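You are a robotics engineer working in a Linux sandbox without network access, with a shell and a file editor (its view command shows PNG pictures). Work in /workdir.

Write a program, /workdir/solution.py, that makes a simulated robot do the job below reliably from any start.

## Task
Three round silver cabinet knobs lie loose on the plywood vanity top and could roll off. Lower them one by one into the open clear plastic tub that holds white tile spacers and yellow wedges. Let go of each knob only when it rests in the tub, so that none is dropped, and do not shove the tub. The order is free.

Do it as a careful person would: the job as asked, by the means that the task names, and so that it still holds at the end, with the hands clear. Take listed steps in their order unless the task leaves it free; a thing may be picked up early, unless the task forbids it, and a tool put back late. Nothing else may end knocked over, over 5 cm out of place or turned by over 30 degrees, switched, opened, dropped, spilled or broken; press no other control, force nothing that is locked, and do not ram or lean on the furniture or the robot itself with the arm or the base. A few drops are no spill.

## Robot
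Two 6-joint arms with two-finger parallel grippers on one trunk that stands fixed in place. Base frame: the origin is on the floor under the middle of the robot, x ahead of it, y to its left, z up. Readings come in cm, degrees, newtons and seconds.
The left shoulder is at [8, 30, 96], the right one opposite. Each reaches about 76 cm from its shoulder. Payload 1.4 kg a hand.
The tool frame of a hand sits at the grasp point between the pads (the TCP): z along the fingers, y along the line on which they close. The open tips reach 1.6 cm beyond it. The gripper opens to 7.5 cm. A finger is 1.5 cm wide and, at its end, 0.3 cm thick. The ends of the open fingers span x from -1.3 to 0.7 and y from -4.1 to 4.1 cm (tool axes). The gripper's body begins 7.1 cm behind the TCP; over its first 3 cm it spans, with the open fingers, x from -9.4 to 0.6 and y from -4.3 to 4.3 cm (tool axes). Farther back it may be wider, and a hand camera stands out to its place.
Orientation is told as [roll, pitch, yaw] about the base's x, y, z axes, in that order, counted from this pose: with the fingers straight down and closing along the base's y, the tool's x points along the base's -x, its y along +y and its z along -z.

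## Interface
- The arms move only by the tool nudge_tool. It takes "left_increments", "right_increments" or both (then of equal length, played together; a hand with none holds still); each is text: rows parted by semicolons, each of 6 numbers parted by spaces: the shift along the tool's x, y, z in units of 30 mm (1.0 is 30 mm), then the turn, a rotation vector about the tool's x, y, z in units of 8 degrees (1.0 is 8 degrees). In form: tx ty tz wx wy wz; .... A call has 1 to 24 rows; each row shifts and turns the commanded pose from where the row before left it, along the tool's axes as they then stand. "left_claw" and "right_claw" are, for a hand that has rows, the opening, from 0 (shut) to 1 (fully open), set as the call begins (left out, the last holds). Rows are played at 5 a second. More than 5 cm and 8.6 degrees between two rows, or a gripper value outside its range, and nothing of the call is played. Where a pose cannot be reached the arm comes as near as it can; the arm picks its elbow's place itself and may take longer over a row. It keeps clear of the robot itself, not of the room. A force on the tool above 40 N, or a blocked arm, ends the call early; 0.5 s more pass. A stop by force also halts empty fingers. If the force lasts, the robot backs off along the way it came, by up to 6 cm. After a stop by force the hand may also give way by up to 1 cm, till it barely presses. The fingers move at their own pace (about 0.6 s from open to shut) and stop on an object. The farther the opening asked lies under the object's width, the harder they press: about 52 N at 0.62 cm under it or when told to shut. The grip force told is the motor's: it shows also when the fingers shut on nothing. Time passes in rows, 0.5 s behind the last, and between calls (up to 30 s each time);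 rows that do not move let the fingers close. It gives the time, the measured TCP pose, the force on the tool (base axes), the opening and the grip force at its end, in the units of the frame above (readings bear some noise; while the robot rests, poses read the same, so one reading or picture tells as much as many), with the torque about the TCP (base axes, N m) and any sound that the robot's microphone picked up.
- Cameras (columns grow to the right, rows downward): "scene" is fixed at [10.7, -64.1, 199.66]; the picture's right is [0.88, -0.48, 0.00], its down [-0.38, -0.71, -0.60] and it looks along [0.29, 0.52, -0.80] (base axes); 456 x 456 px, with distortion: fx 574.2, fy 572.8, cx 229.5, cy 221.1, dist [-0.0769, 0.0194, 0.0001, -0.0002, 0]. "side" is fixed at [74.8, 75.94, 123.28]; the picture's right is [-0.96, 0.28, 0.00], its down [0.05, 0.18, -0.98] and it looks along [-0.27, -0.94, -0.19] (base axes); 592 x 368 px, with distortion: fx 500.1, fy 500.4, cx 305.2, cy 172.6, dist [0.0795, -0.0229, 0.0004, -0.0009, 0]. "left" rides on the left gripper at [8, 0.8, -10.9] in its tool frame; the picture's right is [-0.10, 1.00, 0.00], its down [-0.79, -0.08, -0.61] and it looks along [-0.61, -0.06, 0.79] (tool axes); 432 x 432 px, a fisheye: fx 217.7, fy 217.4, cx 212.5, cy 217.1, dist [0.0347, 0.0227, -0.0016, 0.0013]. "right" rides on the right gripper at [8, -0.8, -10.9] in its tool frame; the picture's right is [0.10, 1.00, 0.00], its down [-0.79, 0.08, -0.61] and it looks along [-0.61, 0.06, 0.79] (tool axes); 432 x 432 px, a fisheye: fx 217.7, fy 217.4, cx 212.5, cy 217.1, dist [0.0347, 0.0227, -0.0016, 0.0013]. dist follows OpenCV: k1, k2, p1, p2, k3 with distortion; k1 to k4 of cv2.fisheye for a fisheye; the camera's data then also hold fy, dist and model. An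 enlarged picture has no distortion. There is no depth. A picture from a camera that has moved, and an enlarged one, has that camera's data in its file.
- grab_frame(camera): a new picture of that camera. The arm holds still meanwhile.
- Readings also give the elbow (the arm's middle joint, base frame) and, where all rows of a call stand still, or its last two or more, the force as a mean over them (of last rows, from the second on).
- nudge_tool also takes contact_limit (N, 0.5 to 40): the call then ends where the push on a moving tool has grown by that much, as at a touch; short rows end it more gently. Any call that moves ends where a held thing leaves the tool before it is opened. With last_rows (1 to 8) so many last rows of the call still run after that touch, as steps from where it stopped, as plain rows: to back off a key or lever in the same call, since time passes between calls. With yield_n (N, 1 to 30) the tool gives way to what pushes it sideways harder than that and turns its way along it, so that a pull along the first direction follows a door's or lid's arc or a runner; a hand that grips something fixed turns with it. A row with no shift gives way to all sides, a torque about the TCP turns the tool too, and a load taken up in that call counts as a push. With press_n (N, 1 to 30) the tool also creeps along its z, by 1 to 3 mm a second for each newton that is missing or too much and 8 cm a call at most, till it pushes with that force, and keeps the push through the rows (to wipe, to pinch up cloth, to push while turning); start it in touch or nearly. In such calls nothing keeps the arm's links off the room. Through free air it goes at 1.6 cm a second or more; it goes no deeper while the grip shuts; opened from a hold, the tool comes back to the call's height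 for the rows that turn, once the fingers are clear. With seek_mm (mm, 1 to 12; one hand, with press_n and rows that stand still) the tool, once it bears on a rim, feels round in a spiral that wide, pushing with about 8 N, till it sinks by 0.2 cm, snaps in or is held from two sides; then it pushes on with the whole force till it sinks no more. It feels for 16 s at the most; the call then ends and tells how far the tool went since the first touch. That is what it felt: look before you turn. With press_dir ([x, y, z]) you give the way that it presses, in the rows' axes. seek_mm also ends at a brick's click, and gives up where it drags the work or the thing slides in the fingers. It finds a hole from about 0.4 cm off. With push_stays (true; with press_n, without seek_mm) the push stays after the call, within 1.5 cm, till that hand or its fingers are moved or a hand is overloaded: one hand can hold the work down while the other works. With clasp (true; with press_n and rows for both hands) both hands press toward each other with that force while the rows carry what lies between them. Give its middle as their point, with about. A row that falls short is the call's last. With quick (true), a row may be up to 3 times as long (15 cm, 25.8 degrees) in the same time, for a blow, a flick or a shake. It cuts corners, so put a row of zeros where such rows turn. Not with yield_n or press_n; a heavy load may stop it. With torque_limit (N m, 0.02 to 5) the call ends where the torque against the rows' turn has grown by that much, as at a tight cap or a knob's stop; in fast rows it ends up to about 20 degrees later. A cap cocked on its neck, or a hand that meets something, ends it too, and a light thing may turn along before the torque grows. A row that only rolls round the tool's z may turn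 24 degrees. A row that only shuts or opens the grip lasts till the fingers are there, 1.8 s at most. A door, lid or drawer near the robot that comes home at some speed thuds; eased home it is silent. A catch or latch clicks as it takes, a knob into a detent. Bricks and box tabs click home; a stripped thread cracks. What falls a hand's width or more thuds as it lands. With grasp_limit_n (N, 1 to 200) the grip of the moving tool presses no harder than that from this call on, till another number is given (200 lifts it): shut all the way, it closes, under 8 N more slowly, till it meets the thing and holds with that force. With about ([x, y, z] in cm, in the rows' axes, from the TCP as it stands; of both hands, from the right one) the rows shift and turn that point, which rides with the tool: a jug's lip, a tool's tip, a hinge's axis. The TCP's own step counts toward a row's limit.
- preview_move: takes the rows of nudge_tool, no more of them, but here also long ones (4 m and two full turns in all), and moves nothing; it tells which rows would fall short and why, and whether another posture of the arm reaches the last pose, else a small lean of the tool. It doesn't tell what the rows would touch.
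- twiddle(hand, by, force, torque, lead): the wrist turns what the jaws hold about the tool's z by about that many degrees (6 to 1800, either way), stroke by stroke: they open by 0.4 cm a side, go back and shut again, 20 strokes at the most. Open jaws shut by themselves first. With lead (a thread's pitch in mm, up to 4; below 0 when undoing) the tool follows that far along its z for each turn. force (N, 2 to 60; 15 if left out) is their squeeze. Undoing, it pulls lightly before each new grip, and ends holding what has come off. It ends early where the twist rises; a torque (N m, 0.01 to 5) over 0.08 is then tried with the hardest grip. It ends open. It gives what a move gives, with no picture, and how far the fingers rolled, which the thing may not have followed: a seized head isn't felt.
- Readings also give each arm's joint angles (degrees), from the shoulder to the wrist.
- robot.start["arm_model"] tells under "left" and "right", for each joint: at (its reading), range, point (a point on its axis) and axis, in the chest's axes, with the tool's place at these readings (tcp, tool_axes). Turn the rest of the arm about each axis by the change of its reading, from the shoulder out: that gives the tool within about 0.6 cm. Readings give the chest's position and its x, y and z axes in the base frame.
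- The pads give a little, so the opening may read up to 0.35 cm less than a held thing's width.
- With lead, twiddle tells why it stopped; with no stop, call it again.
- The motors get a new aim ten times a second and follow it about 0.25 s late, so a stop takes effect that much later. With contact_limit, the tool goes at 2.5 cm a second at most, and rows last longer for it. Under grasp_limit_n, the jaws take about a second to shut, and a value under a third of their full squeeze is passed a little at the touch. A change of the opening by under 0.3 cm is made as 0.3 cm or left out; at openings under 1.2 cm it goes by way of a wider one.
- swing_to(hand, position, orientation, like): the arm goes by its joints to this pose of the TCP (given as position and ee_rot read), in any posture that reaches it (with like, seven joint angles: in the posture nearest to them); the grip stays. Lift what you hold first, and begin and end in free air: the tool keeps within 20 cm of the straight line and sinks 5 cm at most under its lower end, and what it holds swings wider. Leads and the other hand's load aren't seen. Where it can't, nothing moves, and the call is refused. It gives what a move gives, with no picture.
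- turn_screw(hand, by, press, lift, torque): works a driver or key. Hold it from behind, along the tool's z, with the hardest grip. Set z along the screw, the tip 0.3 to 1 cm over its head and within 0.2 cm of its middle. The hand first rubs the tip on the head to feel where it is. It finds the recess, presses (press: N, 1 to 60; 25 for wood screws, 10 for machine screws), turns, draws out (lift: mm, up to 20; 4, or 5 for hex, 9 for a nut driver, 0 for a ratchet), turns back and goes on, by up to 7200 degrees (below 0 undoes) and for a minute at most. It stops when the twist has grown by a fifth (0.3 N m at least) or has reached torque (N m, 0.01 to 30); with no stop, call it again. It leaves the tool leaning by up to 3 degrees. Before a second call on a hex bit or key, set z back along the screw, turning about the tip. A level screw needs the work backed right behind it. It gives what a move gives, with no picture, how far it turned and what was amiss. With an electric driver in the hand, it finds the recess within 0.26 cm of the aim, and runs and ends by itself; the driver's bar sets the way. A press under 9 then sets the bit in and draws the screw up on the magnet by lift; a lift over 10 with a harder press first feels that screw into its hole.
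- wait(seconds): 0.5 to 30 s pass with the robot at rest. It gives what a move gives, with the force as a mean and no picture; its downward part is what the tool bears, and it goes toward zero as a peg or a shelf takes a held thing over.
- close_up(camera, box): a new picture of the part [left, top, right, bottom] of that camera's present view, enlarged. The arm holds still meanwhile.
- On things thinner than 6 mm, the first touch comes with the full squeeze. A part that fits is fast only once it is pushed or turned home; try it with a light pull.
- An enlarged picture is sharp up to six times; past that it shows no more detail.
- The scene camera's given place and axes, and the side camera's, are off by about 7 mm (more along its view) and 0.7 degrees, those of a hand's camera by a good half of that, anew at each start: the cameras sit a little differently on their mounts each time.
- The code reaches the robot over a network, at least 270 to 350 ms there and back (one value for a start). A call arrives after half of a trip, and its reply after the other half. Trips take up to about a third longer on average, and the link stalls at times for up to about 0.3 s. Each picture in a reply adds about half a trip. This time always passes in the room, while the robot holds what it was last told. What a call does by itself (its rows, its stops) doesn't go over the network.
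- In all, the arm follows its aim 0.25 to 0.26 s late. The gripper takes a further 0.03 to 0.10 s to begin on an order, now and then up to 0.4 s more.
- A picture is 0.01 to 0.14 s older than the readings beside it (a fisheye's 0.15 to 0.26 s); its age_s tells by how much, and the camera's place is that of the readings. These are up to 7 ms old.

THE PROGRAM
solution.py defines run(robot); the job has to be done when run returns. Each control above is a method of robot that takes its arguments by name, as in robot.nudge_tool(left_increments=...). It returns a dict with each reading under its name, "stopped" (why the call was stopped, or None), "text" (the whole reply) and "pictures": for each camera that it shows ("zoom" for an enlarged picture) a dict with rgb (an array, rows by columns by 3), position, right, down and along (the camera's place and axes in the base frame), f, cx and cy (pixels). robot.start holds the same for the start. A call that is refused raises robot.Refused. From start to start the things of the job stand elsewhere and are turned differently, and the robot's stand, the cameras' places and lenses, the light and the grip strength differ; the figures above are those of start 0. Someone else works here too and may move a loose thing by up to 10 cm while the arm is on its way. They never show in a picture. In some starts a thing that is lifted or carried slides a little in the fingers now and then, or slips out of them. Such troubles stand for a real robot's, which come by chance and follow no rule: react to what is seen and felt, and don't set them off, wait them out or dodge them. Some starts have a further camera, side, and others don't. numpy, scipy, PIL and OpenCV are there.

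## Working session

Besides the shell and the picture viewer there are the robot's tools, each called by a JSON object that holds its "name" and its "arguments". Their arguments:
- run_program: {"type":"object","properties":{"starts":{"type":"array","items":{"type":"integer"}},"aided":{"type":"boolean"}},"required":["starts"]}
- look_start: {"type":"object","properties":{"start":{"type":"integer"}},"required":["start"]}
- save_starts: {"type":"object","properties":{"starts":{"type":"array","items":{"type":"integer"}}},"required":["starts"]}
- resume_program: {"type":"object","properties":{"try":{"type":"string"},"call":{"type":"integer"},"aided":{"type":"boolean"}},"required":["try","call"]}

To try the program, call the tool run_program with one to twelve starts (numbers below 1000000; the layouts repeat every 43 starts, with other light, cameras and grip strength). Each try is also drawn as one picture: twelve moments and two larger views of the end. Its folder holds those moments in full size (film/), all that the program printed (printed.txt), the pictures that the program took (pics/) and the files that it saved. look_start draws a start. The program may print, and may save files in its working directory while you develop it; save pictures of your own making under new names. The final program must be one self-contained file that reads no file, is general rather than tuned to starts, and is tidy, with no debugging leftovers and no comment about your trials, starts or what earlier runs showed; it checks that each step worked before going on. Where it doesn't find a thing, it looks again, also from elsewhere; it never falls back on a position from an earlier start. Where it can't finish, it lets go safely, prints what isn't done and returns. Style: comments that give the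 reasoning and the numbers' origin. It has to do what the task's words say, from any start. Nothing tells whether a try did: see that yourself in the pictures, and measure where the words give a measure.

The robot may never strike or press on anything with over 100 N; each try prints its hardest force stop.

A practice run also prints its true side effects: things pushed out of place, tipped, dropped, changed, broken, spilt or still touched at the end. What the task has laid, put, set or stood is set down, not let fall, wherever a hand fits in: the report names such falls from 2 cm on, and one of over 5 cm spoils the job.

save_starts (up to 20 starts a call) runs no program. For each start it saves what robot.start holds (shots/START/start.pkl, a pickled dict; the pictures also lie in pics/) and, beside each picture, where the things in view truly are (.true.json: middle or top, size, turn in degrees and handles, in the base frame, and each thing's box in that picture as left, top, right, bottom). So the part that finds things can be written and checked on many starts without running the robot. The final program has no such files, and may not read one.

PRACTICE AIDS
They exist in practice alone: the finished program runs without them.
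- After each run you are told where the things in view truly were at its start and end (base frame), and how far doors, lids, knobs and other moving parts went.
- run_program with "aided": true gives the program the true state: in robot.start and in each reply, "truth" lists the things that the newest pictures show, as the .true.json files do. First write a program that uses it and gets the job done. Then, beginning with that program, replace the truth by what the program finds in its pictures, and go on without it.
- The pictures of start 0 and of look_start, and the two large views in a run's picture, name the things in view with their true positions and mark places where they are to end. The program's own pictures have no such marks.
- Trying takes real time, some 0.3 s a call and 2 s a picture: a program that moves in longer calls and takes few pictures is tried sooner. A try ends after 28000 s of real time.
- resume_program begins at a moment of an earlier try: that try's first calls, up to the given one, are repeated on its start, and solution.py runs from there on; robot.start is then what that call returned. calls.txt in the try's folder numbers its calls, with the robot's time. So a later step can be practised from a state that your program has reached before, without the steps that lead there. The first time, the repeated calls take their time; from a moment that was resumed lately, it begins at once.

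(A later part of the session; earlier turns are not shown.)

```bash
cd /workdir; cat src/e_job.py
```

```text
# ---------------------------------------------------------------------------------------- the job

KNOB_MATCH = 0.3  # a knob scores 0.4 to 0.65, the edges of other things up to 0.25
TUB_MATCH = 0.27  # 0.4 to 0.7 with all wedges in place; under 0.25 the fit may be a centimetre off
CREEP = 0.16  # three times the hand's scatter fore and aft; a touch of under 1 N slides it so far ahead
STALL = 1.6  # friction alone holds the hand up to 1 cm above its command
ROUNDS = 18  # three knobs, a push for each, and room for setbacks


def apart(one, other):
    return np.linalg.norm((one.place(KNOB_MIDDLE) - other.place(KNOB_MIDDLE))[:2])


def count_near(knob, others, distance):
    return sum(apart(knob, other) < distance for other in others)


def on_pads(knob, slack=0.0):
    """Whether a knob, given in the hand's frame, lies where the pads take it, or within the slack of that.

    A standing knob's rim is only 0.4 cm up, where the pads' corners are 0.5 cm wide."""
    x, y, z = grip_point(knob)
    return x < slack - 0.13 and z < slack + 0.03 and x > z - 1.0 and abs(y) < 0.45


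def right_width(knob, width):
    """Closed on that knob, the fingers read up to 0.35 cm too little; on its taper, still less."""
    return (KNOB_PROFILE[-1, 1] if endwise(knob) else KNOB_WIDTH) - 0.45 < width < KNOB_WIDTH + 0.25


class Job:
    def __init__(self, robot):
        self.scene = Camera(robot, "scene")
        self.arms = [Arm(robot, name) for name in ("left", "right")]
        self.room = Room()
        self.hidden = []  # the loose knobs that only a hand camera has seen
        self.visits = []  # the knobs that an arm has gone for, where they stood then
        self.misses = []  # those of them that it did not find there

    @property
    def missing(self):
        return max(KNOB_COUNT - len(self.room.stowed) - len(self.room.loose), 0)

    def run(self):
        for _ in range(ROUNDS):
            try:
                if self.room.box is None:
                    self.park()
                self.survey()
                arm, knob, push = self.choose()
                if arm is None:
                    break
                self.visits.append(copy.copy(knob))
                if push:
                    self.push(arm, knob, push)
                else:
                    self.pick(arm, knob)
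                    self.stow(arm)
            except Setback as setback:
                print(f"Setback: {setback}.")
            finally:
                for arm in self.arms:
                    self.withdraw(arm)
        self.report()

    def report(self):
        print(f"{len(self.room.stowed)} of {KNOB_COUNT} knobs were set down in the tub.")
        for knob in self.room.loose:
            print(f"Not done: a knob is still on the vanity, at x {knob.at[0]:.0f}, y {knob.at[1]:.0f}.")
        if self.room.tub is None:
            print("Not done: the tub was not found.")
        elif self.missing:
            print("Not done: a knob is neither set down nor on the vanity. If it slipped, it may lie in the tub.")

    # Moving

    def park(self):
        for arm in self.arms:
            measured = arm.find_fingers()
            # The hands start just in front of the vanity's edge and below it, so they rise first.
            for via in (arm.hand.moved(UP * (arm.gate.at - arm.hand.at)), arm.gate, arm.home):
                arm.move(via, step=3)
            if not measured:
                arm.find_fingers()
            note("mount", arm.name, measured, arm.mount.at - arm.told_mount.at)

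    def travel(self, arm, goal):
        for via in plan_route(arm, self.room, goal):
            note("via", arm.name, via)
            arm.doubt = max(arm.doubt, min(ARM_DOUBT, arm.doubt + 0.1 * np.linalg.norm(via.at - arm.hand.at)))
            arm.move(via, step=3 if arm.held is None else 2)
            arm.settle(via.at, 0.8)

    def rise(self, arm, height):
        """Up, and away from a wall next to them, until the fingers and their load are so high over the vanity."""
        bottom = arm.hand.at[2] if arm.held is None else min(arm.hand.at[2], lowest_point(arm.hand @ arm.held))
        if bottom < TOP + height - 0.5:
            goal = arm.linkage.raised(arm.hand, TOP + height - bottom).moved(self.room.berth(arm.hand.at))
            arm.move(goal)
            arm.settle(goal.at, 0.8)

    def get_clear(self, arm):
        in_tub = self.room.inside_tub(arm.hand.at) > -2.5 and arm.hand.at[2] > TOP + 1
        self.rise(arm, TUB_HEIGHT + RIM_HOVER if in_tub else PICK_HOVER)

    def withdraw(self, arm):
        for _ in range(3):
            try:
                if self.room.box is not None and np.linalg.norm(arm.hand.at - arm.home.at) > 6:
                    self.get_clear(arm)
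                    self.travel(arm, arm.home)
                return
            except Setback as setback:
                print(f"Setback: {setback}.")

    # Finding things from afar

    def survey(self):
        """Find the box, the tub and the loose knobs; with the hand cameras what the scene camera lacks."""
        view = self.scene.look()
        rough, _ = find_box(view)
        box, quality = find_box(self.scene.close_up(rough.at + BOX_HEIGHT * UP, 14))
        if self.room.box is None or quality > 0.5:  # 0.7 to 0.9 with the whole lid in sight
            self.room.box = box
        note("box", box, quality)
        self.find_tub(self.scene, view)
        earlier, self.room.loose = self.room.loose, []
        self.find_knobs(self.scene, view)
        # A knob that the scene camera doesn't show stays on the list until a hand finds it gone.
        self.hidden = [knob for knob in earlier if not count_near(knob, self.room.loose, 4.5)][: self.missing]
        self.room.loose += self.hidden
        for outwards, arm in itertools.product((-25, 10), self.arms):
            if self.room.tub is not None and not self.missing:
                return
            self.look_around(arm, outwards)

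    def look_around(self, arm, outwards):
        """From high above the front edge, with the fingers out of its way, a hand camera sees all the top."""
        try:
            self.travel(arm, arm.outstretched(outwards, 36, 27, 46))
            view = arm.look()
            if self.room.tub is None:
                self.find_tub(arm, view)
            self.hidden += self.find_knobs(arm, view)
        except Setback as setback:
            print(f"Setback: {setback}.")
        self.withdraw(arm)

    def find_tub(self, camera, view):
        known = self.room.tub
        guesses = guess_tub(view, known)
        if not guesses:
            return False
        near = camera.close_up(guesses[0].place(TubShape.middle), 11)
        tub, quality = match_tub(near, guesses, self.room.stowed, tilt=0.7)
        tub = on_vanity(near, tub, TubShape.middle)
        note("tub", camera.name, tub, quality)
        # Knobs shift and hide the wedges, so the first sight holds unless the tub has clearly been moved.
        if known is None or not tub_stayed(view, known) or (quality > 0.4 and tub.angle_to(known) > 12):
            self.room.tub = tub
        return True

    def find_knobs(self, camera, view):
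        """Check knob-like blobs in close-ups until no knob is missing; gives the new ones."""
        found = []
        guesses = [guess for guess in knob_candidates(view) if self.room.inside_tub(guess.at) < 0]
        for rank, guess in enumerate(guesses):
            # Even with all knobs in the tub, the likeliest blob is checked.
            if rank and not self.missing:
                break
            # A knob that has rolled up to the tub mirrors it and merges with it, so it ranks and scores lower.
            beside_tub = self.room.off_tub(guess.at) < BERTH
            if rank >= 10 and not beside_tub:
                continue
            near = camera.close_up(guess.place(KNOB_MIDDLE), 7)
            if camera is self.scene:
                knob, quality = match_knob(near, attitudes(guess), 1.2)
                knob = on_vanity(near, knob, KNOB_MIDDLE)
            else:  # the hand's slant is in doubt, so the knob's size tells the range better
                knob, quality = match_knob(near, attitudes(guess), 1.2, (0.88, 1.0, 1.12))
                knob = resting(knob)
            note("candidate", camera.name, knob, quality)
            matches = quality > KNOB_MATCH + (-0.03 if beside_tub else 0.03)
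            known = count_near(knob, self.room.loose, 2.5 if camera is self.scene else 5)
            refuted = count_near(knob, self.misses, 1.5) >= 2
            if matches and not known and not refuted and self.room.inside_tub(knob.place(KNOB_WAIST)) < 0:
                self.room.loose.append(knob)
                found.append(knob)
        return found

    # Deciding

    def ways(self):
        """For each loose knob: the arms and pushes that may serve, with their ratings of the spots."""
        model = Pose.standing(0, 0)
        held = grip_pose(model, aimed(0, PICK_TILT)).inverse() @ model
        drops = {arm: plan_drops(arm, self.room, held, SPOTS).score for arm in self.arms}

        def rating(score, taker):
            # Near a knob the hand knows the box and the tub only through the scene camera: 0.4 cm less well.
            return np.minimum(score - 0.4, drops[taker]) + 0.1 * (score - ROOMY)

        for knob in self.room.loose:
            ways = [(arm, None, rating(plan_pick(arm, self.room, knob).score, arm)) for arm in self.arms]
            if max(way[2].max() for way in ways) < 0.6:
                for arm, taker in itertools.permutations(self.arms):
                    push = plan_push(arm, taker, self.room, knob)
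                    ways.append((arm, push, rating(push.score, taker) - 0.2))
            note("ways", knob, [(way[0].name, way[1] and way[1].strokes, round(float(way[2].max()), 2)) for way in ways])
            if any(np.isfinite(way[2].max()) for way in ways):
                yield knob, ways

    def choose(self):
        """The next arm and knob, and the push if that knob first has to be brought into reach."""
        tasks = list(self.ways()) if self.room.tub is not None and self.room.loose else []
        if not tasks:
            return None, None, None
        tasks = tasks[:KNOB_COUNT]
        spots = allot([np.max([way[2] for way in ways], axis=0) for _, ways in tasks])
        choices = []
        for (knob, ways), spot in zip(tasks, spots):
            arm, push, _ = max(ways, key=lambda way: (way[2][spot], way[2].max()))
            # A knob that gave trouble waits, and far spots come first, so that no hand reaches over a knob.
            tries = count_near(knob, self.visits, 2)
            reach = np.linalg.norm(self.room.tub.place(SPOTS[spot]) - arm.linkage.base)
            note("task", knob, arm.name, push and push.strokes, SPOTS[spot], tries, reach)
            choices.append(((-tries, push is not None, reach), (arm, knob, push)))
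        return max(choices, key=lambda choice: choice[0])[1]

    # Taking a knob

    def match_near(self, arm, knob, reach):
        view = arm.close_up(knob.place(KNOB_MIDDLE), 2.2 + reach)
        seen, quality = match_knob(view, [knob], reach, 1 + np.linspace(-0.12, 0.12, 5))
        if quality < KNOB_MATCH + 0.05:
            # It may have rolled or toppled. Among so many guesses, chance matches score a little higher.
            other, score = match_knob(view, attitudes(knob), reach, (0.92, 1.0, 1.08))
            note("other", other, score, quality)
            seen, quality = max((seen, quality), (other, score - 0.05), key=by_score)
        note("sight", arm.name, seen, quality, arm.hand)
        if quality < KNOB_MATCH:
            self.miss(knob)
        return seen

    def miss(self, knob):
        self.room.loose.remove(knob)
        self.misses.append(self.visits[-1])
        raise Setback("the knob is not where it was")

    def sight_knob(self, arm, knob, reach):
        """Look at a knob on the vanity, and correct its pose and the hand's height and slant."""
        seen = self.match_near(arm, knob, reach)
        if self.room.inside_tub(seen.place(KNOB_WAIST)) > 1 + arm.doubt:  # it shows through the wall
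            self.miss(knob)
        found = arm.learn(seen)
        knob.at, knob.axes = found.at, found.axes

    def align_with_scene(self, arm, knob):
        """Find the hand's error by a knob that the scene camera has placed, or by the tub if that is near."""
        by_tub = self.room.off_tub(knob.at) < BERTH + 1 and self.sight_tub(arm)
        if knob in self.hidden:
            return
        seen = self.match_near(arm, knob, arm.doubt + 2 * by_tub + 1)
        nearest = min(self.room.loose, key=lambda other: apart(other, seen))
        if by_tub:
            # Seen flat through the wall, the wedges' range is a centimetre in doubt: the smaller gap holds.
            if self.room.off_tub(seen.place(KNOB_WAIST)) < self.room.off_tub(nearest.place(KNOB_WAIST)):
                return
            arm.doubt = ARM_DOUBT
        if apart(nearest, seen) > 2 and count_near(knob, self.visits, 1) == 1:
            # So great an error may as well be a knob that has been moved since.
            if match_knob(self.scene.close_up(nearest.place(KNOB_MIDDLE), 7), [nearest], 0.5)[1] < KNOB_MATCH:
                raise Setback("the knob may have been moved")
        arm.learn(seen, nearest)
        note("learnt", arm.offset, np.degrees(Rotation.from_matrix(arm.twist).as_rotvec()))
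        for other in self.arms:
            if other.doubt == SCENE_DOUBT:
                other.offset, other.doubt = arm.offset * [1, 1, 0], 2.5

    def plan_pick(self, arm, knob, axes):
        plan = plan_pick(arm, self.room, knob, axes)
        note("pick", arm.name, plan.hand, plan.score)
        if not np.isfinite(plan.score):
            raise Setback("the knob is out of this arm's reach after all")
        return plan

    def approach(self, arm, knob, axes=None):
        """Bring the open fingers down on either side of the knob."""
        arm.open(PICK_OPENING)
        hover = self.plan_pick(arm, knob, axes).hover
        lookout = plan_lookout(arm, self.room, hover, (0, 3, 6, 9))
        if not np.allclose(lookout.at, hover.at):
            self.travel(arm, lookout)
            self.align_with_scene(arm, knob)
        for attempt in range(3):
            plan = self.plan_pick(arm, knob, axes)
            if attempt and np.linalg.norm(plan.hover.at - arm.hand.at) < 3 and plan.hover.angle_to(arm.hand) < 10:
                break
            self.travel(arm, plan.hover)
            if attempt == 0:
                self.align_with_scene(arm, knob)
            self.sight_knob(arm, knob, arm.doubt + 2.5)
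        # At half the height the tips are still above the knob, and its place is seen to a millimetre.
        self.hover_over(arm, knob, grip_pose(knob, plan.hand.axes).towards(plan.hover, 0.5))
        self.straddle(arm, knob, plan.hand.axes)

    def hover_over(self, arm, knob, goal):
        arm.move(goal)
        arm.settle(np.r_[goal.at[:2], arm.hand.at[2]], 0.25)
        self.sight_knob(arm, knob, 1.2)

    def straddle(self, arm, knob, axes):
        """Set the fingertips down beside the knob. They don't slide on the vanity, so they aim from above it."""
        for _ in range(4):
            self.hover_over(arm, knob, arm.linkage.raised(grip_pose(knob, axes), 1.2))
            goal = grip_pose(knob, axes)
            arm.move(goal)
            arm.settle(goal.at, 0.22)
            self.sight_knob(arm, knob, 1.0)
            note("rim", grip_point(arm.hand.inverse() @ knob), arm.hand.at - grip_pose(knob, axes).at, arm.lead)
            if on_pads(arm.hand.inverse() @ knob):
                return
        raise Setback("the fingers did not get round the knob")

    def push(self, arm, knob, push):
        self.approach(arm, knob, push.axes)
        for stroke in range(push.strokes):
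            if stroke:
                self.straddle(arm, knob, push.axes)
            arm.settle(arm.hand.at + 0.25 * UP, 0.15)  # or the fingertips would stick on the vanity
            touch = arm.hand.at + (PICK_OPENING - KNOB_WIDTH) / 2 * push.way
            goal = touch + STROKE * push.way
            arm.shift(goal - arm.hand.at)
            arm.settle(goal, 0.5)
            knob.at = knob.at + max((arm.hand.at - touch) @ push.way, 0) * push.way
            self.sight_knob(arm, knob, 1.8)
        arm.move(grip_pose(knob, push.axes))

    def sight_held(self, arm):
        """Measure how the knob sits in the fingers; it may have slid, or swung square to the pads."""
        knob, closing = arm.hand @ arm.held, arm.hand.axes[:, 1]
        guesses = [knob]
        if endwise(arm.held):
            swing = np.cross(knob.axes[:, 2], closing) * np.sign(knob.axes[:, 2] @ closing)
            guesses.append(knob.turned_about(knob.place(KNOB_WAIST), spun(swing)))
        seen, quality = match_knob(arm.close_up(knob.place(KNOB_MIDDLE), 3.2), guesses, 0.8, (0.95, 1.0, 1.05))
        held = arm.hand.inverse() @ seen
        note("held", grip_point(held), np.degrees(np.arccos(seen.axes[:, 2] @ knob.axes[:, 2])), quality, arm.width)
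        # The fingers hide part of the outline, so less of a match will do if it lies midway between them.
        if quality > 0.8 * KNOB_MATCH and abs(grip_point(held)[1]) < 0.3:
            arm.held = held

    def pick(self, arm, knob):
        self.approach(arm, knob)
        arm.shut(SOFT_GRIP)
        note("shut", arm.width)
        # The pads give 0.05 cm more under the firm grip. More than that, and a low rim is creeping off them.
        least = arm.width - 0.09 if stands(knob) else 0

        def holds(held):
            return arm.width > least and right_width(held, arm.width)

        if holds(arm.hand.inverse() @ knob):
            arm.shut(FIRM_GRIP)
            note("shut", arm.width)
        if not holds(arm.hand.inverse() @ knob):
            arm.open(PICK_OPENING)
            raise Setback("the fingers did not close squarely on the knob")
        arm.held = arm.hand.inverse() @ knob
        self.room.loose.remove(knob)
        self.rise(arm, 2)
        self.sight_held(arm)
        if not holds(arm.held) or not on_pads(arm.held, 0.15):
            self.set_back(arm)
            raise Setback("the grip was too poor to carry the knob")

    # Setting it down

    def descend(self, arm, floor):
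        """Lower the held knob until it bears on something, and tell its height over the floor then.

        The force readings are too coarse to feel a touch, and the stretched arm wavers up and down by
        half a centimetre. But fore and aft it is steady, until a touch bends the soft wrist."""
        ahead = unit(arm.hand.axes[:, 2] * [1, 1, 0])
        leads = []
        while True:
            gap = lowest_point(arm.hand @ arm.held) - floor
            leads.append(arm.lead @ ahead)
            creep = np.median(leads) - leads[-1]
            note("lower", arm.hand.at, arm.lead, gap, creep)
            if gap < -2:  # deeper than the spacers give
                return np.inf
            # Where no touch is expected yet, it takes a clearer sign.
            if creep > CREEP * np.interp(gap, [0.2, 0.6], [1, 1.6]) or arm.lead[2] < -STALL:
                return gap
            arm.shift(-np.clip(gap / 3, 0.2, 1.0) * UP)

    def set_back(self, arm):
        """Put the held knob down on the vanity, straight below."""
        self.descend(arm, TOP)
        arm.open(PICK_OPENING)

    def sight_tub(self, arm):
        """Correct the hand's pose by the wedges, if they are seen well enough where they are expected."""
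        seen, quality = match_tub(arm.look(), [self.room.tub], self.room.stowed, tilt=3)
        note("tub sight", seen, quality, self.room.tub, arm.hand, arm.doubt)
        reach = arm.doubt + 0.9  # the last sight may have been that much off too
        if quality < TUB_MATCH or np.linalg.norm(seen.at - self.room.tub.at) > reach:
            return False
        arm.doubt = reach
        self.room.tub = arm.learn(seen, self.room.tub)
        note("learnt", arm.offset, np.degrees(Rotation.from_matrix(arm.twist).as_rotvec()))
        return True

    def choose_spot(self, arm, barred):
        rating = plan_drops(arm, self.room, arm.held, SPOTS).score
        for spot in barred:
            rating = rating - 0.5 * crowding(SPOTS, spot)
        others = [np.max([way[2] for way in ways], axis=0) for _, ways in self.ways()]
        if not np.isfinite(rating.max()):
            raise Setback("no spot in the tub is in reach")
        return SPOTS[allot([rating] + others[: KNOB_COUNT - 1])[0]]

    def plan_drop(self, arm, spot):
        """The best way to set the held knob down at the spot or next to it, and the height of its support."""
        near = SPOTS[np.linalg.norm((SPOTS - spot)[:, :2], axis=1) < 1.1]
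        plans = plan_drops(arm, self.room, arm.held, near)
        best = np.argmax(plans.score - 0.8 * np.linalg.norm(near - spot, axis=1))
        note("drop", near[best], plans.hand[best], plans.hover[best], plans.score[best])
        if not np.isfinite(plans.score[best]):
            raise Setback("the spot in the tub is out of reach after all")
        return plans.hand[best], plans.hover[best], TOP + near[best][2]

    def look_into_tub(self, arm, spot):
        """Right above the tub the camera looks past the wedges, so the hand first looks from short of it."""
        _, hover, _ = self.plan_drop(arm, spot)
        self.travel(arm, plan_lookout(arm, self.room, hover, (8, 6, 4, 0)))
        self.sight_held(arm)
        return self.sight_tub(arm)

    def lower_into_tub(self, arm, spot, tolerance):
        for attempt in range(3):
            goal, hover, floor = self.plan_drop(arm, spot)
            if attempt and np.linalg.norm(hover.at - arm.hand.at) < 1.5 and hover.angle_to(arm.hand) < 12:
                break
            self.travel(arm, hover)
            self.sight_tub(arm)
        for share in (0.9, 0.6, 0.35):
            via = goal.towards(hover, share)
            arm.move(via, step=0.7)
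            arm.settle(np.r_[via.at[:2], arm.hand.at[2]], 0.25)
            if share < 0.9:
                self.sight_tub(arm)
        self.sight_held(arm)
        if self.descend(arm, floor) > tolerance:
            raise Setback("the knob did not come to rest on the wedges")

    def stow(self, arm):
        origin, barred = arm.linkage.raised(arm.hand, 3), []
        # The touch comes within 0.4 cm of the expected height, unless the wedges have been shifted.
        for tolerance in (0.4, 0.55, 0.7, 0.85):
            try:
                barred.append(self.choose_spot(arm, barred))
                if self.look_into_tub(arm, barred[-1]):
                    barred[-1] = self.choose_spot(arm, barred[:-1])  # the hand's error is known better now
                elif len(barred) == 1 and not tub_stayed(self.scene.look(), self.room.tub):
                    raise Setback("the tub is not seen where it was")
                self.lower_into_tub(arm, barred[-1], tolerance)
                break
            except Setback as setback:
                if arm.held is None:
                    raise
                print(f"Setback: {setback}.")
            # Back where the knob came from, the arm is out of the cameras' way.
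            self.get_clear(arm)
            self.travel(arm, origin)
            tub = self.room.tub
            if not self.find_tub(self.scene, self.scene.look()):
                self.find_tub(arm, arm.look())
            if self.room.tub is not tub:
                barred = []
        else:
            self.set_back(arm)
            raise Setback("the knob had to be set back on the vanity")
        knob = arm.hand @ arm.held
        arm.open(RELEASE_OPENING)
        self.room.stowed.append(self.room.tub.inverse() @ knob)
        self.get_clear(arm)
        self.sight_stowed(arm, knob)
        note("look", self.scene.close_up(self.room.tub.at, 11) and 0)

    def sight_stowed(self, arm, knob):
        """See where the knob just released has settled, so that the next ones keep off it."""
        level = UP * (lowest_point(knob) - TOP)
        guesses = [guess.moved(level) for guess in attitudes(knob)]
        seen, quality = match_knob(arm.close_up(knob.place(KNOB_MIDDLE), 4), guesses, 1.2, (0.95, 1.0, 1.05))
        note("stowed", knob, seen, quality)
        if quality > KNOB_MATCH and apart(seen, knob) < 2.5:
            self.room.stowed[-1] = self.room.tub.inverse() @ seen


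def run(robot):
    Job(robot).run()
```

```bash
cd /workdir; cat src/z_dev.py; cat dev/ts_var.py; cat dev/ed.py; cat dev/pl.sh; ls dev; ls /tmp/*.pkl
```

```text
import pickle as _pickle, traceback as _tb, time as _time, builtins as _bi
np.set_printoptions(precision=2, suppress=True, linewidth=200)
_LOG = []
_TXT = open("notes.txt", "w")
def _say(*a): _bi.print(*a, file=_TXT, flush=True)
def print(*a): _say(">>", *a); _bi.print(*a)
def _fmt(a):
    if isinstance(a, Pose):
        z = a.axes[:, 2]
        if z[2] > 0.9: return "<%s yaw%.0f ax%s>" % (a.at, bearing(a.axes[:, 0]), np.degrees(z[:2]).round(1))
        return "<%s h%.0f t%.1f>" % (a.at, bearing(z), math.degrees(math.acos(np.clip(-z[2], -1, 1))))
    if isinstance(a, (float, np.floating)): return "%.2f" % a
    return str(a)
def note(*args):
    _LOG.append(("note", args[0], [(a.at.copy(), a.axes.copy()) if isinstance(a, Pose) else a for a in args[1:]]))
    _say("   ", *map(_fmt, args))
class _Spy:
    def __init__(self, robot):
        self._r, self.start, self.Refused, self.n = robot, robot.start, robot.Refused, 0
        _LOG.append(("start", {}, robot.start))
    def __getattr__(self, name):
        def call(**kw):
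            r = getattr(self._r, name)(**kw); self.n += 1
            _LOG.append((name, kw, r))
            if r.get("pictures") and "truth" in r:
                _say("#%d" % self.n, kw.get("camera"), [(t["name"][:3], t["centre"], t.get("tilt") if "knob" in t["name"] else t.get("yaw")) for t in r["truth"] if "knob" in t["name"] or "tub" in t["name"]])
            elif r.get("pictures"): _say("#%d" % self.n, kw.get("camera"))
            odd = [l for l in r["text"].split("\n") if not l.startswith(("left_", "right_", "chest", "clock", "left joints allow", "right joints allow")) and l.strip()]
            if name == "nudge_tool" and (odd or r.get("stopped")): _say("#%d" % self.n, "TEXT", r.get("clock"), r.get("stopped"), odd)
            return r
        return call
_run = run
def run(robot):
    try: _run(_Spy(robot))
    except Exception: print("CRASH", _tb.format_exc())
    finally: _pickle.dump(_LOG, open("log.pkl", "wb"))
from ts_eval import *
import cv2,time,warnings; warnings.simplefilter('ignore')
from multiprocessing import Pool
Base=m.TubShape
def make(delta=0,direct=None,lo=0.1,span=0.9,weak=0.06,margin=0.5):
    class T(Base):
        def feature(s):
            redness,warmth,_=s.view.tints()
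            return np.clip((warmth-1.5*redness-lo)/span,0,1)*np.clip((redness+0.1)/0.1,0,1)
        def outline(s,eye):
            p,t=Base.outline(s,eye)
            if direct and eye[2]>m.TUB_HEIGHT:
                c=p+(eye-p)*((m.TUB_HEIGHT-p[:,2])/(eye[2]-p[:,2]))[:,None]
                d=m.rounded_rectangle(c[:,:2],m.TUB_HALF,m.TUB_CORNER)
                k=d<-margin
                if k.mean()>direct: return p[k],t[k]
            return p,t
        def drawn(s,pose):
            p,px,n=Base.drawn(s,pose)
            return p,px,n
    T.weak=weak
    if delta:
        class E(m.Edges):
            def across(s,px,n): return super().across(px-delta*n,n)
        return T,E
    return T,None
E0=m.Edges
def run(args):
    i,kw=args; e=R[i]; kw=dict(kw); tilt=kw.pop('tilt',lambda d:3) ; tilt=eval(tilt) if isinstance(tilt,str) else tilt
    m.Edges=E0; T,E=make(**kw); m.TubShape=T; m.Edges=E or E0
    seen,q=m.match_tub(m.View(e['pic'],P(e['pose'])),[P(e['guess'])],[P(k) for k in e['knobs']],tilt(e['doubt']))
    d,sl,yw=err(e,seen); return (q,e['doubt'],np.nan_to_num(sl),yw,*d,np.linalg.norm(seen.at-P(e['guess']).at))
bad=lambda e:(e['run']=='032_start55' and e['n'] in range(55,110)) or (e['run']=='032_start57' and e['n']>185)
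R=[e for e in R if not bad(e)]
def report(kw,pool,show=False):
    A=np.array(pool.map(run,[(i,kw) for i in range(len(R))],8)); ok=(A[:,0]>0.27)&(A[:,7]<A[:,1]+0.9); n=np.linalg.norm(A[:,4:7],axis=1); first=A[:,1]>1.2
    i57=[i for i,e in enumerate(R) if e['run']=='032_start57' and e['n']==184][0]
    print(kw,'ok%.2f q%.2f'%(ok.mean(),np.median(A[:,0])),'first',A[ok&first,4:7].mean(0),np.percentile(n[ok&first],[50,90,100]),'later',A[ok&~first,4:7].mean(0),np.percentile(n[ok&~first],[50,90,98,100]),'57:',A[i57,[0,2]],n[i57].round(1),flush=True)
    if show:
        for e,a,o,x in zip(R,A,ok,n):
            if x>show or not o or a[2]>2+1.5*a[1]: print('  ',e['run'],e['n'],len(e['knobs']),a,o)
    return A
if __name__=='__main__':
    with Pool(2) as pool:
        for kw in eval(sys.argv[1]): report(kw,pool,len(sys.argv)>2 and float(sys.argv[2]))
def sub(p,old,new):
    p='/workdir/src/'+p; s=open(p).read(); assert s.count(old)==1,(p,old,s.count(old)); open(p,'w').write(s.replace(old,new))
def between(p,a,b,new):
    p='/workdir/src/'+p; s=open(p).read(); assert s.count(a)==1,(a,s.count(a)); i=s.index(a); j=s.index(b,i) if b else len(s); open(p,'w').write(s[:i]+new+s[j:])
A,B,C,D,E='a_head.py','b_vision.py','c_arm.py','d_plan.py','e_job.py'
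#!/bin/sh
# compact log: truth only when it changes; no candidates unless asked
python - "$@" <<'P'
import sys,re,glob
d=sorted(glob.glob('/workdir/runs/*'+sys.argv[1]))[-1]; skip=sys.argv[2].split(',') if len(sys.argv)>2 else ['candidate','option']
last=set(); n=''
for l in open(d+'/notes.txt'):
    l=l.rstrip()
    m=re.match(r'#(\d+) (scene|left|right|None)(.*)',l)
    if m:
        n=m.group(1); items=re.findall(r"\('(...)', \[(.*?)\], (.*?)\)",m.group(3)); new=[i for i in items if i not in last]
        last|=set(items)
        if new: print('  TRUE',' '.join('%s[%s]%s'%i for i in new))
        continue
    if 'TEXT' in l and ' None ["' in l and 'out of reach' not in l and 'sound' not in l and l.count('"')<=2 and "joints allow" in l and l.rstrip().endswith(']"]'): continue
    w=l.split()
    if w and w[0] in skip: continue
    print(n,re.sub(r' +',' ',l)[:210])
P
a1.py
a2.py
a3.py
a4.py
a5.py
a6.py
a7.py
a8.py
a9.py
base0.py
cand.py
common.py
dist.py
e1.py
e2.py
e3.py
e30.py
e31.py
e32.py
e33.py
e4.py
e5.py
e6.py
ed.py
exp_grip.py
exp_run.py
fin.py
g1.py
geo.py
grab_ts.py
jl.py
kin.py
lib.py
lib0.py
m1.py
m2.py
m3.py
m4.py
mkexp.py
nb.py
nb2.py
nb3.py
ov.py
p0.py
pl.sh
rel.py
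rel2.py
replay.py
sc1.pkl
sc1.py
sc2.py
show.py
sp.py
st.py
t0.py
t1.py
t10.py
t11.py
t12.py
t13.py
t14.py
t15.py
t16.py
t17.py
t18.py
t19.py
t2.py
t20.py
t3.py
t4.py
t5.py
t6.py
t7.py
t8.py
t9.py
t_kin.py
td.py
td2.py
td3.py
ts_collect.py
ts_eval.py
ts_var.py
vis0.py
vis1.py
w1.py
x1.py
x2.py
x3.py
x4.py
x5.py
x6.py
x7.py
/tmp/held_021_start14.pkl
/tmp/held_021_start16.pkl
/tmp/held_021_start6.pkl
/tmp/held_021_start9.pkl
/tmp/held_026_start14.pkl
/tmp/held_026_start19.pkl
/tmp/held_026_start5.pkl
/tmp/held_026_start9.pkl
/tmp/ts.pkl
/tmp/x.pkl
```

```bash
cd /workdir/dev; export OMP_NUM_THREADS=1; time python ts_var.py "[{}, dict(lo=-0.1,span=0.6), dict(lo=-0.1,span=0.6,direct=0.4), dict(lo=-0.1,span=0.7), dict(lo=0,span=0.5), dict(lo=-0.05,span=0.55), dict(lo=-0.1,span=0.5), dict(lo=-0.1,span=0.6,tilt='lambda d:1.5+d'), dict(lo=-0.1,span=0.6,weak=0.09), dict(lo=0,span=0.6),dict(lo=0,span=0.6,delta=0.3)]"
```

```text
{} ok0.95 q0.45 first [-0.47  0.08  0.26] [0.61 0.85 1.65] later [-0.18  0.05  0.19] [0.31 0.52 0.8  2.68] 57: [0.37 7.26] 2.7
{'lo': -0.1, 'span': 0.6} ok0.99 q0.61 first [-0.08  0.08  0.11] [0.3  0.56 2.06] later [-0.02  0.04  0.08] [0.18 0.45 0.64 0.88] 57: [0.41 0.94] 0.5
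{'lo': -0.1, 'span': 0.6, 'direct': 0.4} ok0.98 q0.62 first [-0.07  0.07  0.11] [0.3  0.56 2.06] later [-0.02  0.03  0.08] [0.17 0.43 0.57 0.98] 57: [0.55 0.17] 0.3
{'lo': -0.1, 'span': 0.7} ok0.99 q0.58 first [-0.1   0.09  0.12] [0.32 0.6  2.  ] later [-0.03  0.04  0.09] [0.18 0.42 0.64 0.86] 57: [0.41 1.07] 0.5
{'lo': 0, 'span': 0.5} ok0.99 q0.60 first [-0.2   0.08  0.15] [0.4  0.67 1.86] later [-0.08  0.05  0.11] [0.23 0.46 0.77 2.35] 57: [0.39 6.96] 2.3
{'lo': -0.05, 'span': 0.55} ok0.99 q0.61 first [-0.13  0.08  0.13] [0.34 0.64 2.04] later [-0.05  0.05  0.1 ] [0.19 0.42 0.73 2.32] 57: [0.39 6.82] 2.3
{'lo': -0.1, 'span': 0.5} ok0.99 q0.63 first [-0.02  0.07  0.08] [0.28 0.5  1.92] later [-0.    0.04  0.06] [0.16 0.43 0.64 0.94] 57: [0.41 0.86] 0.5
{'lo': -0.1, 'span': 0.6, 'tilt': 'lambda d:1.5+d'} ok0.99 q0.61 first [-0.08  0.08  0.11] [0.3  0.56 1.58] later [-0.02  0.04  0.08] [0.17 0.41 0.67 0.85] 57: [0.4  0.86] 0.5
{'lo': -0.1, 'span': 0.6, 'weak': 0.09} ok0.99 q0.53 first [-0.08  0.08  0.11] [0.3  0.53 2.06] later [-0.02  0.04  0.08] [0.17 0.42 0.65 0.88] 57: [0.36 0.88] 0.5
{'lo': 0, 'span': 0.6} ok0.99 q0.57 first [-0.23  0.09  0.17] [0.42 0.68 1.84] later [-0.09  0.05  0.12] [0.24 0.46 0.76 2.36] 57: [0.39 6.91] 2.4
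{'lo': 0, 'span': 0.6, 'delta': 0.3} ok0.99 q0.58 first [-0.1   0.08  0.12] [0.31 0.58 1.94] later [-0.04  0.05  0.09] [0.19 0.43 0.8  2.3 ] 57: [0.4  6.68] 2.3
real	1m35.963s
user	3m7.349s
sys	0m0.459s
```

```bash
cd /workdir/dev; export OMP_NUM_THREADS=1; time python ts_var.py "[dict(lo=-0.2,span=0.7), dict(lo=-0.15,span=0.6), dict(lo=-0.15,span=0.6,tilt='lambda d:1.5+d'), dict(lo=-0.1,span=0.5,tilt='lambda d:1.5+d'), dict(lo=-0.1,span=0.5,direct=0.4,tilt='lambda d:1.5+d'), dict(lo=-0.1,span=0.5,tilt='lambda d:1.+d')]" 0.7
```

```text
{'lo': -0.2, 'span': 0.7} ok0.99 q0.60 first [-0.01  0.07  0.08] [0.27 0.79 1.79] later [0.01 0.04 0.06] [0.15 0.42 0.68 0.93] 57: [0.44 0.52] 0.3
   021_start0 196 1 [ 0.51  1.5   1.63 -3.41 -0.49 -0.8   0.76  1.26] True
   021_start16 44 0 [ 0.47  1.5   5.5  -0.21  0.62 -0.69  0.16  1.42] True
   021_start9 102 0 [ 0.44  1.5   6.28  1.51  0.7  -0.29  0.06  1.88] True
   026_start5 168 0 [ 0.66  0.    0.58 -4.79  0.25  0.03  0.79  0.54] True
   026_start5 263 1 [ 0.58  0.    3.85 -4.49 -0.26  0.04  0.19  0.38] True
   027_start2 100 1 [ 0.57  1.5   4.86  0.21  0.63 -0.04 -0.52  1.63] True
   027_start2 153 2 [ 0.49  1.5   6.35  0.94  1.02  0.34 -0.81  1.25] True
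   027_start3 182 2 [ 0.5   1.5   4.08 -0.66  0.6   0.36  0.38  0.42] True
   027_start3 184 2 [ 0.47  0.83  2.67 -1.15  0.82  0.44 -0.09  0.94] True
   027_start3 187 2 [ 0.47  0.    1.34 -1.27  0.73  0.46 -0.02  0.21] True
   027_start8 220 2 [ 0.59  0.95  1.79 -1.54 -0.3  -0.16 -0.67  1.43] True
   028_start12 52 0 [ 0.31  3.5   1.42 -0.67  0.52  1.71 -0.05  0.96] True
   028_start12 55 0 [ 0.11  3.5   4.76 11.16 -1.48  1.38  0.97  2.13] False
   028_start17 102 1 [ 0.54  0.    0.45  1.69  0.17  0.18 -0.05  1.05] False
   028_start17 159 2 [ 0.35  0.    0.33  4.94 -0.7  -0.06  0.22  0.15] True
   032_start48 276 2 [ 0.3   1.5   1.47 -5.64  0.82 -0.52 -0.52  0.43] True
   032_start48 281 2 [ 0.32  1.5   2.55 -8.76 -0.36  0.76  0.    1.57] True
   032_start48 284 2 [ 0.42  1.5   1.61 -8.69 -0.32  0.71  0.15  1.58] True
   032_start48 286 2 [ 0.12  0.    0.59 -9.76 -0.86  0.68 -1.04  0.53] False
   032_start55 240 2 [ 0.57  1.44  1.5  -1.84  0.75  0.27 -0.44  1.5 ] True
{'lo': -0.15, 'span': 0.6} ok0.99 q0.62 first [-0.02  0.07  0.08] [0.28 0.5  1.82] later [0.01 0.04 0.06] [0.15 0.43 0.62 0.93] 57: [0.42 0.62] 0.4
   021_start0 196 1 [ 0.5   1.5   1.95 -3.63 -0.48 -0.89  0.76  1.25] True
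   026_start5 168 0 [ 0.68  0.    0.61 -4.76  0.23  0.03  0.8   0.54] True
   026_start5 263 1 [ 0.58  0.    3.75 -4.21 -0.26  0.06  0.19  0.38] True
   027_start2 100 1 [ 0.6   1.5   4.91  0.2   0.62 -0.05 -0.51  1.62] True
   027_start2 153 2 [ 0.5   1.5   6.41  0.89  0.97  0.32 -0.78  1.21] True
   027_start3 134 1 [ 0.55  0.    2.06 -0.95  0.33  0.11 -0.08  0.12] True
   027_start3 182 2 [ 0.52  1.5   4.18 -0.62  0.66  0.38  0.34  0.41] True
   027_start3 184 2 [ 0.48  0.83  2.63 -1.21  0.82  0.42 -0.09  0.94] True
   027_start3 187 2 [ 0.48  0.    1.33 -1.3   0.73  0.46 -0.02  0.22] True
   027_start8 220 2 [ 0.58  0.95  1.78 -1.51 -0.32 -0.16 -0.66  1.43] True
   028_start12 52 0 [ 0.32  3.5   1.52 -0.67  0.47  1.75  0.02  1.03] True
   028_start12 55 0 [ 0.11  3.5   5.   12.19 -1.46  1.34  0.89  1.99] False
   028_start17 100 1 [ 0.57  0.    2.56  1.34 -0.1   0.03  0.11  0.2 ] True
   028_start17 102 1 [ 0.54  0.    0.48  1.66  0.14  0.19 -0.04  1.02] False
   032_start48 276 2 [ 0.31  1.5   1.46 -5.63  0.8  -0.52 -0.51  0.42] True
   032_start48 281 2 [ 0.25  1.5   1.89 -6.38 -0.16  0.55 -0.13  1.14] False
   032_start48 284 2 [ 0.44  1.5   1.66 -8.6  -0.33  0.7   0.15  1.57] True
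   032_start48 286 2 [  0.15   0.     1.35 -10.9   -1.55   0.71   0.08   1.89] False
   032_start52 155 2 [ 0.41  0.    2.93  5.78 -0.29 -0.15 -0.31  0.48] True
   032_start55 240 2 [ 0.59  1.44  1.49 -1.86  0.75  0.27 -0.44  1.5 ] True
{'lo': -0.15, 'span': 0.6, 'tilt': 'lambda d:1.5+d'} ok0.99 q0.62 first [-0.02  0.07  0.08] [0.28 0.5  1.7 ] later [0.01 0.04 0.06] [0.16 0.42 0.62 0.91] 57: [0.42 0.58] 0.4
   021_start0 196 1 [ 0.5   1.5   1.95 -3.63 -0.48 -0.89  0.76  1.25] True
   026_start5 168 0 [ 0.68  0.    0.55 -4.77  0.23  0.03  0.8   0.54] True
   026_start5 263 1 [ 0.48  0.    2.23 -4.14 -0.32  0.08  0.22  0.42] True
   027_start2 100 1 [ 0.6   1.5   4.91  0.2   0.62 -0.05 -0.51  1.62] True
   027_start2 153 2 [ 0.5   1.5   6.41  0.89  0.97  0.32 -0.78  1.21] True
   027_start3 182 2 [ 0.52  1.5   4.18 -0.62  0.66  0.38  0.34  0.41] True
   027_start3 184 2 [ 0.48  0.83  2.32 -1.21  0.82  0.38 -0.11  0.96] True
   027_start3 187 2 [ 0.49  0.    0.76 -1.46  0.74  0.39 -0.04  0.23] True
   027_start8 220 2 [ 0.58  0.95  1.69 -1.53 -0.32 -0.17 -0.67  1.43] True
   028_start12 52 0 [ 0.31  3.5   2.25 -0.63  0.44  1.63  0.17  1.21] True
   028_start12 55 0 [ 0.22  3.5  10.06 13.22 -0.83  1.94  0.43  0.96] False
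   028_start17 102 1 [ 0.54  0.    0.28  1.6   0.14  0.17 -0.03  1.02] False
   032_start48 276 2 [ 0.31  1.5   1.46 -5.63  0.8  -0.52 -0.51  0.42] True
   032_start48 281 2 [ 0.25  1.5   1.89 -6.38 -0.16  0.55 -0.13  1.14] False
   032_start48 284 2 [ 0.44  1.5   1.66 -8.6  -0.33  0.7   0.15  1.57] True
   032_start48 286 2 [  0.14   0.     0.13 -11.    -2.15   0.73   0.08   2.26] False
   032_start55 240 2 [ 0.6   1.44  1.49 -1.86  0.75  0.27 -0.44  1.5 ] True
{'lo': -0.1, 'span': 0.5, 'tilt': 'lambda d:1.5+d'} ok0.99 q0.63 first [-0.02  0.07  0.08] [0.28 0.5  1.9 ] later [-0.    0.04  0.06] [0.16 0.42 0.66 0.91] 57: [0.41 0.81] 0.5
   021_start9 102 0 [ 0.69  1.5   4.31  2.35 -0.17  0.23 -0.03  2.08] True
   026_start5 168 0 [ 0.69  0.    0.64 -4.75  0.21  0.03  0.82  0.54] True
   026_start5 263 1 [ 0.48  0.    2.19 -4.04 -0.33  0.07  0.23  0.41] True
   027_start2 100 1 [ 0.62  1.5   4.94  0.19  0.61 -0.06 -0.5   1.61] True
   027_start2 153 2 [ 0.48  1.5   6.51  0.77  0.91  0.26 -0.73  1.15] True
   027_start3 182 2 [ 0.54  1.5   4.17 -0.58  0.69  0.4   0.3   0.4 ] True
   027_start3 184 2 [ 0.48  0.83  2.38 -1.16  0.81  0.4  -0.12  0.97] True
   027_start3 187 2 [ 0.5   0.    0.78 -1.53  0.76  0.39 -0.06  0.25] True
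   027_start8 220 2 [ 0.56  0.95  1.51 -1.46 -0.36 -0.17 -0.67  1.44] True
   028_start12 52 0 [ 0.34  3.5   1.62 -0.45  0.42  1.86  0.05  1.08] True
   028_start12 55 0 [ 0.23  3.5  10.65 13.86 -0.88  2.1   0.5   1.04] False
   028_start17 102 1 [ 0.55  0.    0.19  1.59  0.11  0.16 -0.    0.99] False
   032_start48 276 2 [ 0.33  1.5   1.46 -5.34  0.77 -0.42 -0.51  0.39] True
   032_start48 281 2 [ 0.23  1.5   1.69 -5.52  0.62  0.29 -0.14  0.71] False
   032_start48 284 2 [ 0.46  1.5   1.66 -8.52 -0.33  0.7   0.16  1.56] True
   032_start48 286 2 [  0.13   0.     0.12 -10.85  -1.97   0.76  -0.12   1.99] False
   032_start55 240 2 [ 0.62  1.44  1.43 -1.95  0.75  0.26 -0.43  1.49] True
{'lo': -0.1, 'span': 0.5, 'direct': 0.4, 'tilt': 'lambda d:1.5+d'} ok0.98 q0.64 first [-0.01  0.06  0.08] [0.27 0.5  1.9 ] later [-0.    0.03  0.06] [0.16 0.4  0.59 1.02] 57: [0.56 0.18] 0.4
   021_start9 102 0 [ 0.69  1.5   4.31  2.35 -0.17  0.23 -0.03  2.08] True
   026_start5 168 0 [ 0.69  0.    0.64 -4.75  0.21  0.03  0.82  0.54] True
   026_start5 263 1 [ 0.48  0.    2.19 -4.04 -0.33  0.07  0.23  0.41] True
   027_start2 100 1 [ 0.62  1.5   4.94  0.19  0.61 -0.06 -0.5   1.61] True
   027_start2 153 2 [ 0.48  1.5   6.51  0.77  0.91  0.26 -0.73  1.15] True
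   027_start3 129 1 [ 0.42  0.9   1.15 -5.56  1.08 -0.53 -0.69  1.96] False
   027_start3 182 2 [ 0.54  1.5   4.17 -0.58  0.69  0.4   0.3   0.4 ] True
   027_start3 187 2 [ 0.45  0.    0.29 -2.29 -0.29  0.    0.44  0.97] False
   027_start8 220 2 [ 0.68  0.95  0.78 -2.46 -0.02 -0.31 -0.97  1.78] True
   027_start8 223 2 [ 0.53  0.    0.19 -1.05 -0.6   0.23  0.56  1.08] False
   028_start12 52 0 [ 0.34  3.5   1.62 -0.45  0.42  1.86  0.05  1.08] True
   028_start17 102 1 [ 0.55  0.    0.19  1.59  0.11  0.16 -0.    0.99] False
   032_start48 276 2 [ 0.33  1.5   1.46 -5.34  0.77 -0.42 -0.51  0.39] True
   032_start48 281 2 [ 0.23  1.5   1.69 -5.52  0.62  0.29 -0.14  0.71] False
   032_start48 284 2 [ 0.46  1.5   1.66 -8.52 -0.33  0.7   0.16  1.56] True
   032_start48 286 2 [  0.13   0.     0.12 -10.85  -1.97   0.76  -0.12   1.99] False
   032_start55 240 2 [ 0.62  1.44  1.43 -1.95  0.75  0.26 -0.43  1.49] True
{'lo': -0.1, 'span': 0.5, 'tilt': 'lambda d:1.+d'} ok0.99 q0.62 first [-0.02  0.07  0.08] [0.28 0.5  1.91] later [-0.01  0.04  0.07] [0.16 0.42 0.73 1.18] 57: [0.4  0.68] 0.5
   026_start5 168 0 [ 0.69  0.    0.53 -4.78  0.21  0.03  0.82  0.54] True
   027_start2 100 1 [ 0.61  1.5   4.81  0.22  0.62 -0.04 -0.49  1.61] True
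   027_start2 153 2 [ 0.48  1.5   6.19  0.79  0.87  0.28 -0.68  1.08] True
   027_start3 182 2 [ 0.5   1.5   3.77 -0.56  0.65  0.38  0.27  0.38] True
   027_start3 184 2 [ 0.47  0.83  1.95 -1.25  0.8   0.33 -0.13  0.97] True
   027_start3 187 2 [ 0.5   0.    0.41 -1.46  0.74  0.36 -0.06  0.25] True
   027_start8 220 2 [ 0.55  0.95  1.38 -1.47 -0.36 -0.19 -0.68  1.44] True
   028_start12 52 0 [ 0.34  3.5   1.64 -0.44  0.41  1.87  0.06  1.09] True
   028_start12 55 0 [ 0.21  3.5   9.88 13.15 -0.72  1.96  0.34  0.79] False
   028_start17 102 1 [ 0.55  0.    0.12  1.6   0.11  0.16 -0.    0.99] False
   032_start43 169 2 [ 0.36  0.88  0.27 -1.33 -0.8   0.25  0.83  0.6 ] True
   032_start48 276 2 [ 0.32  1.5   1.36 -5.47  0.78 -0.45 -0.5   0.38] True
   032_start48 281 2 [ 0.22  1.5   0.94 -4.71  0.76  0.29 -0.3   0.44] False
   032_start48 284 2 [ 0.47  1.5   1.53 -8.53 -0.33  0.68  0.17  1.56] True
   032_start48 286 2 [  0.14   0.     0.17 -11.3   -2.4    0.77   0.34   2.62] False
   032_start55 240 2 [ 0.62  1.44  1.4  -1.97  0.75  0.26 -0.42  1.49] True
real	0m55.972s
user	1m48.634s
sys	0m0.419s
```

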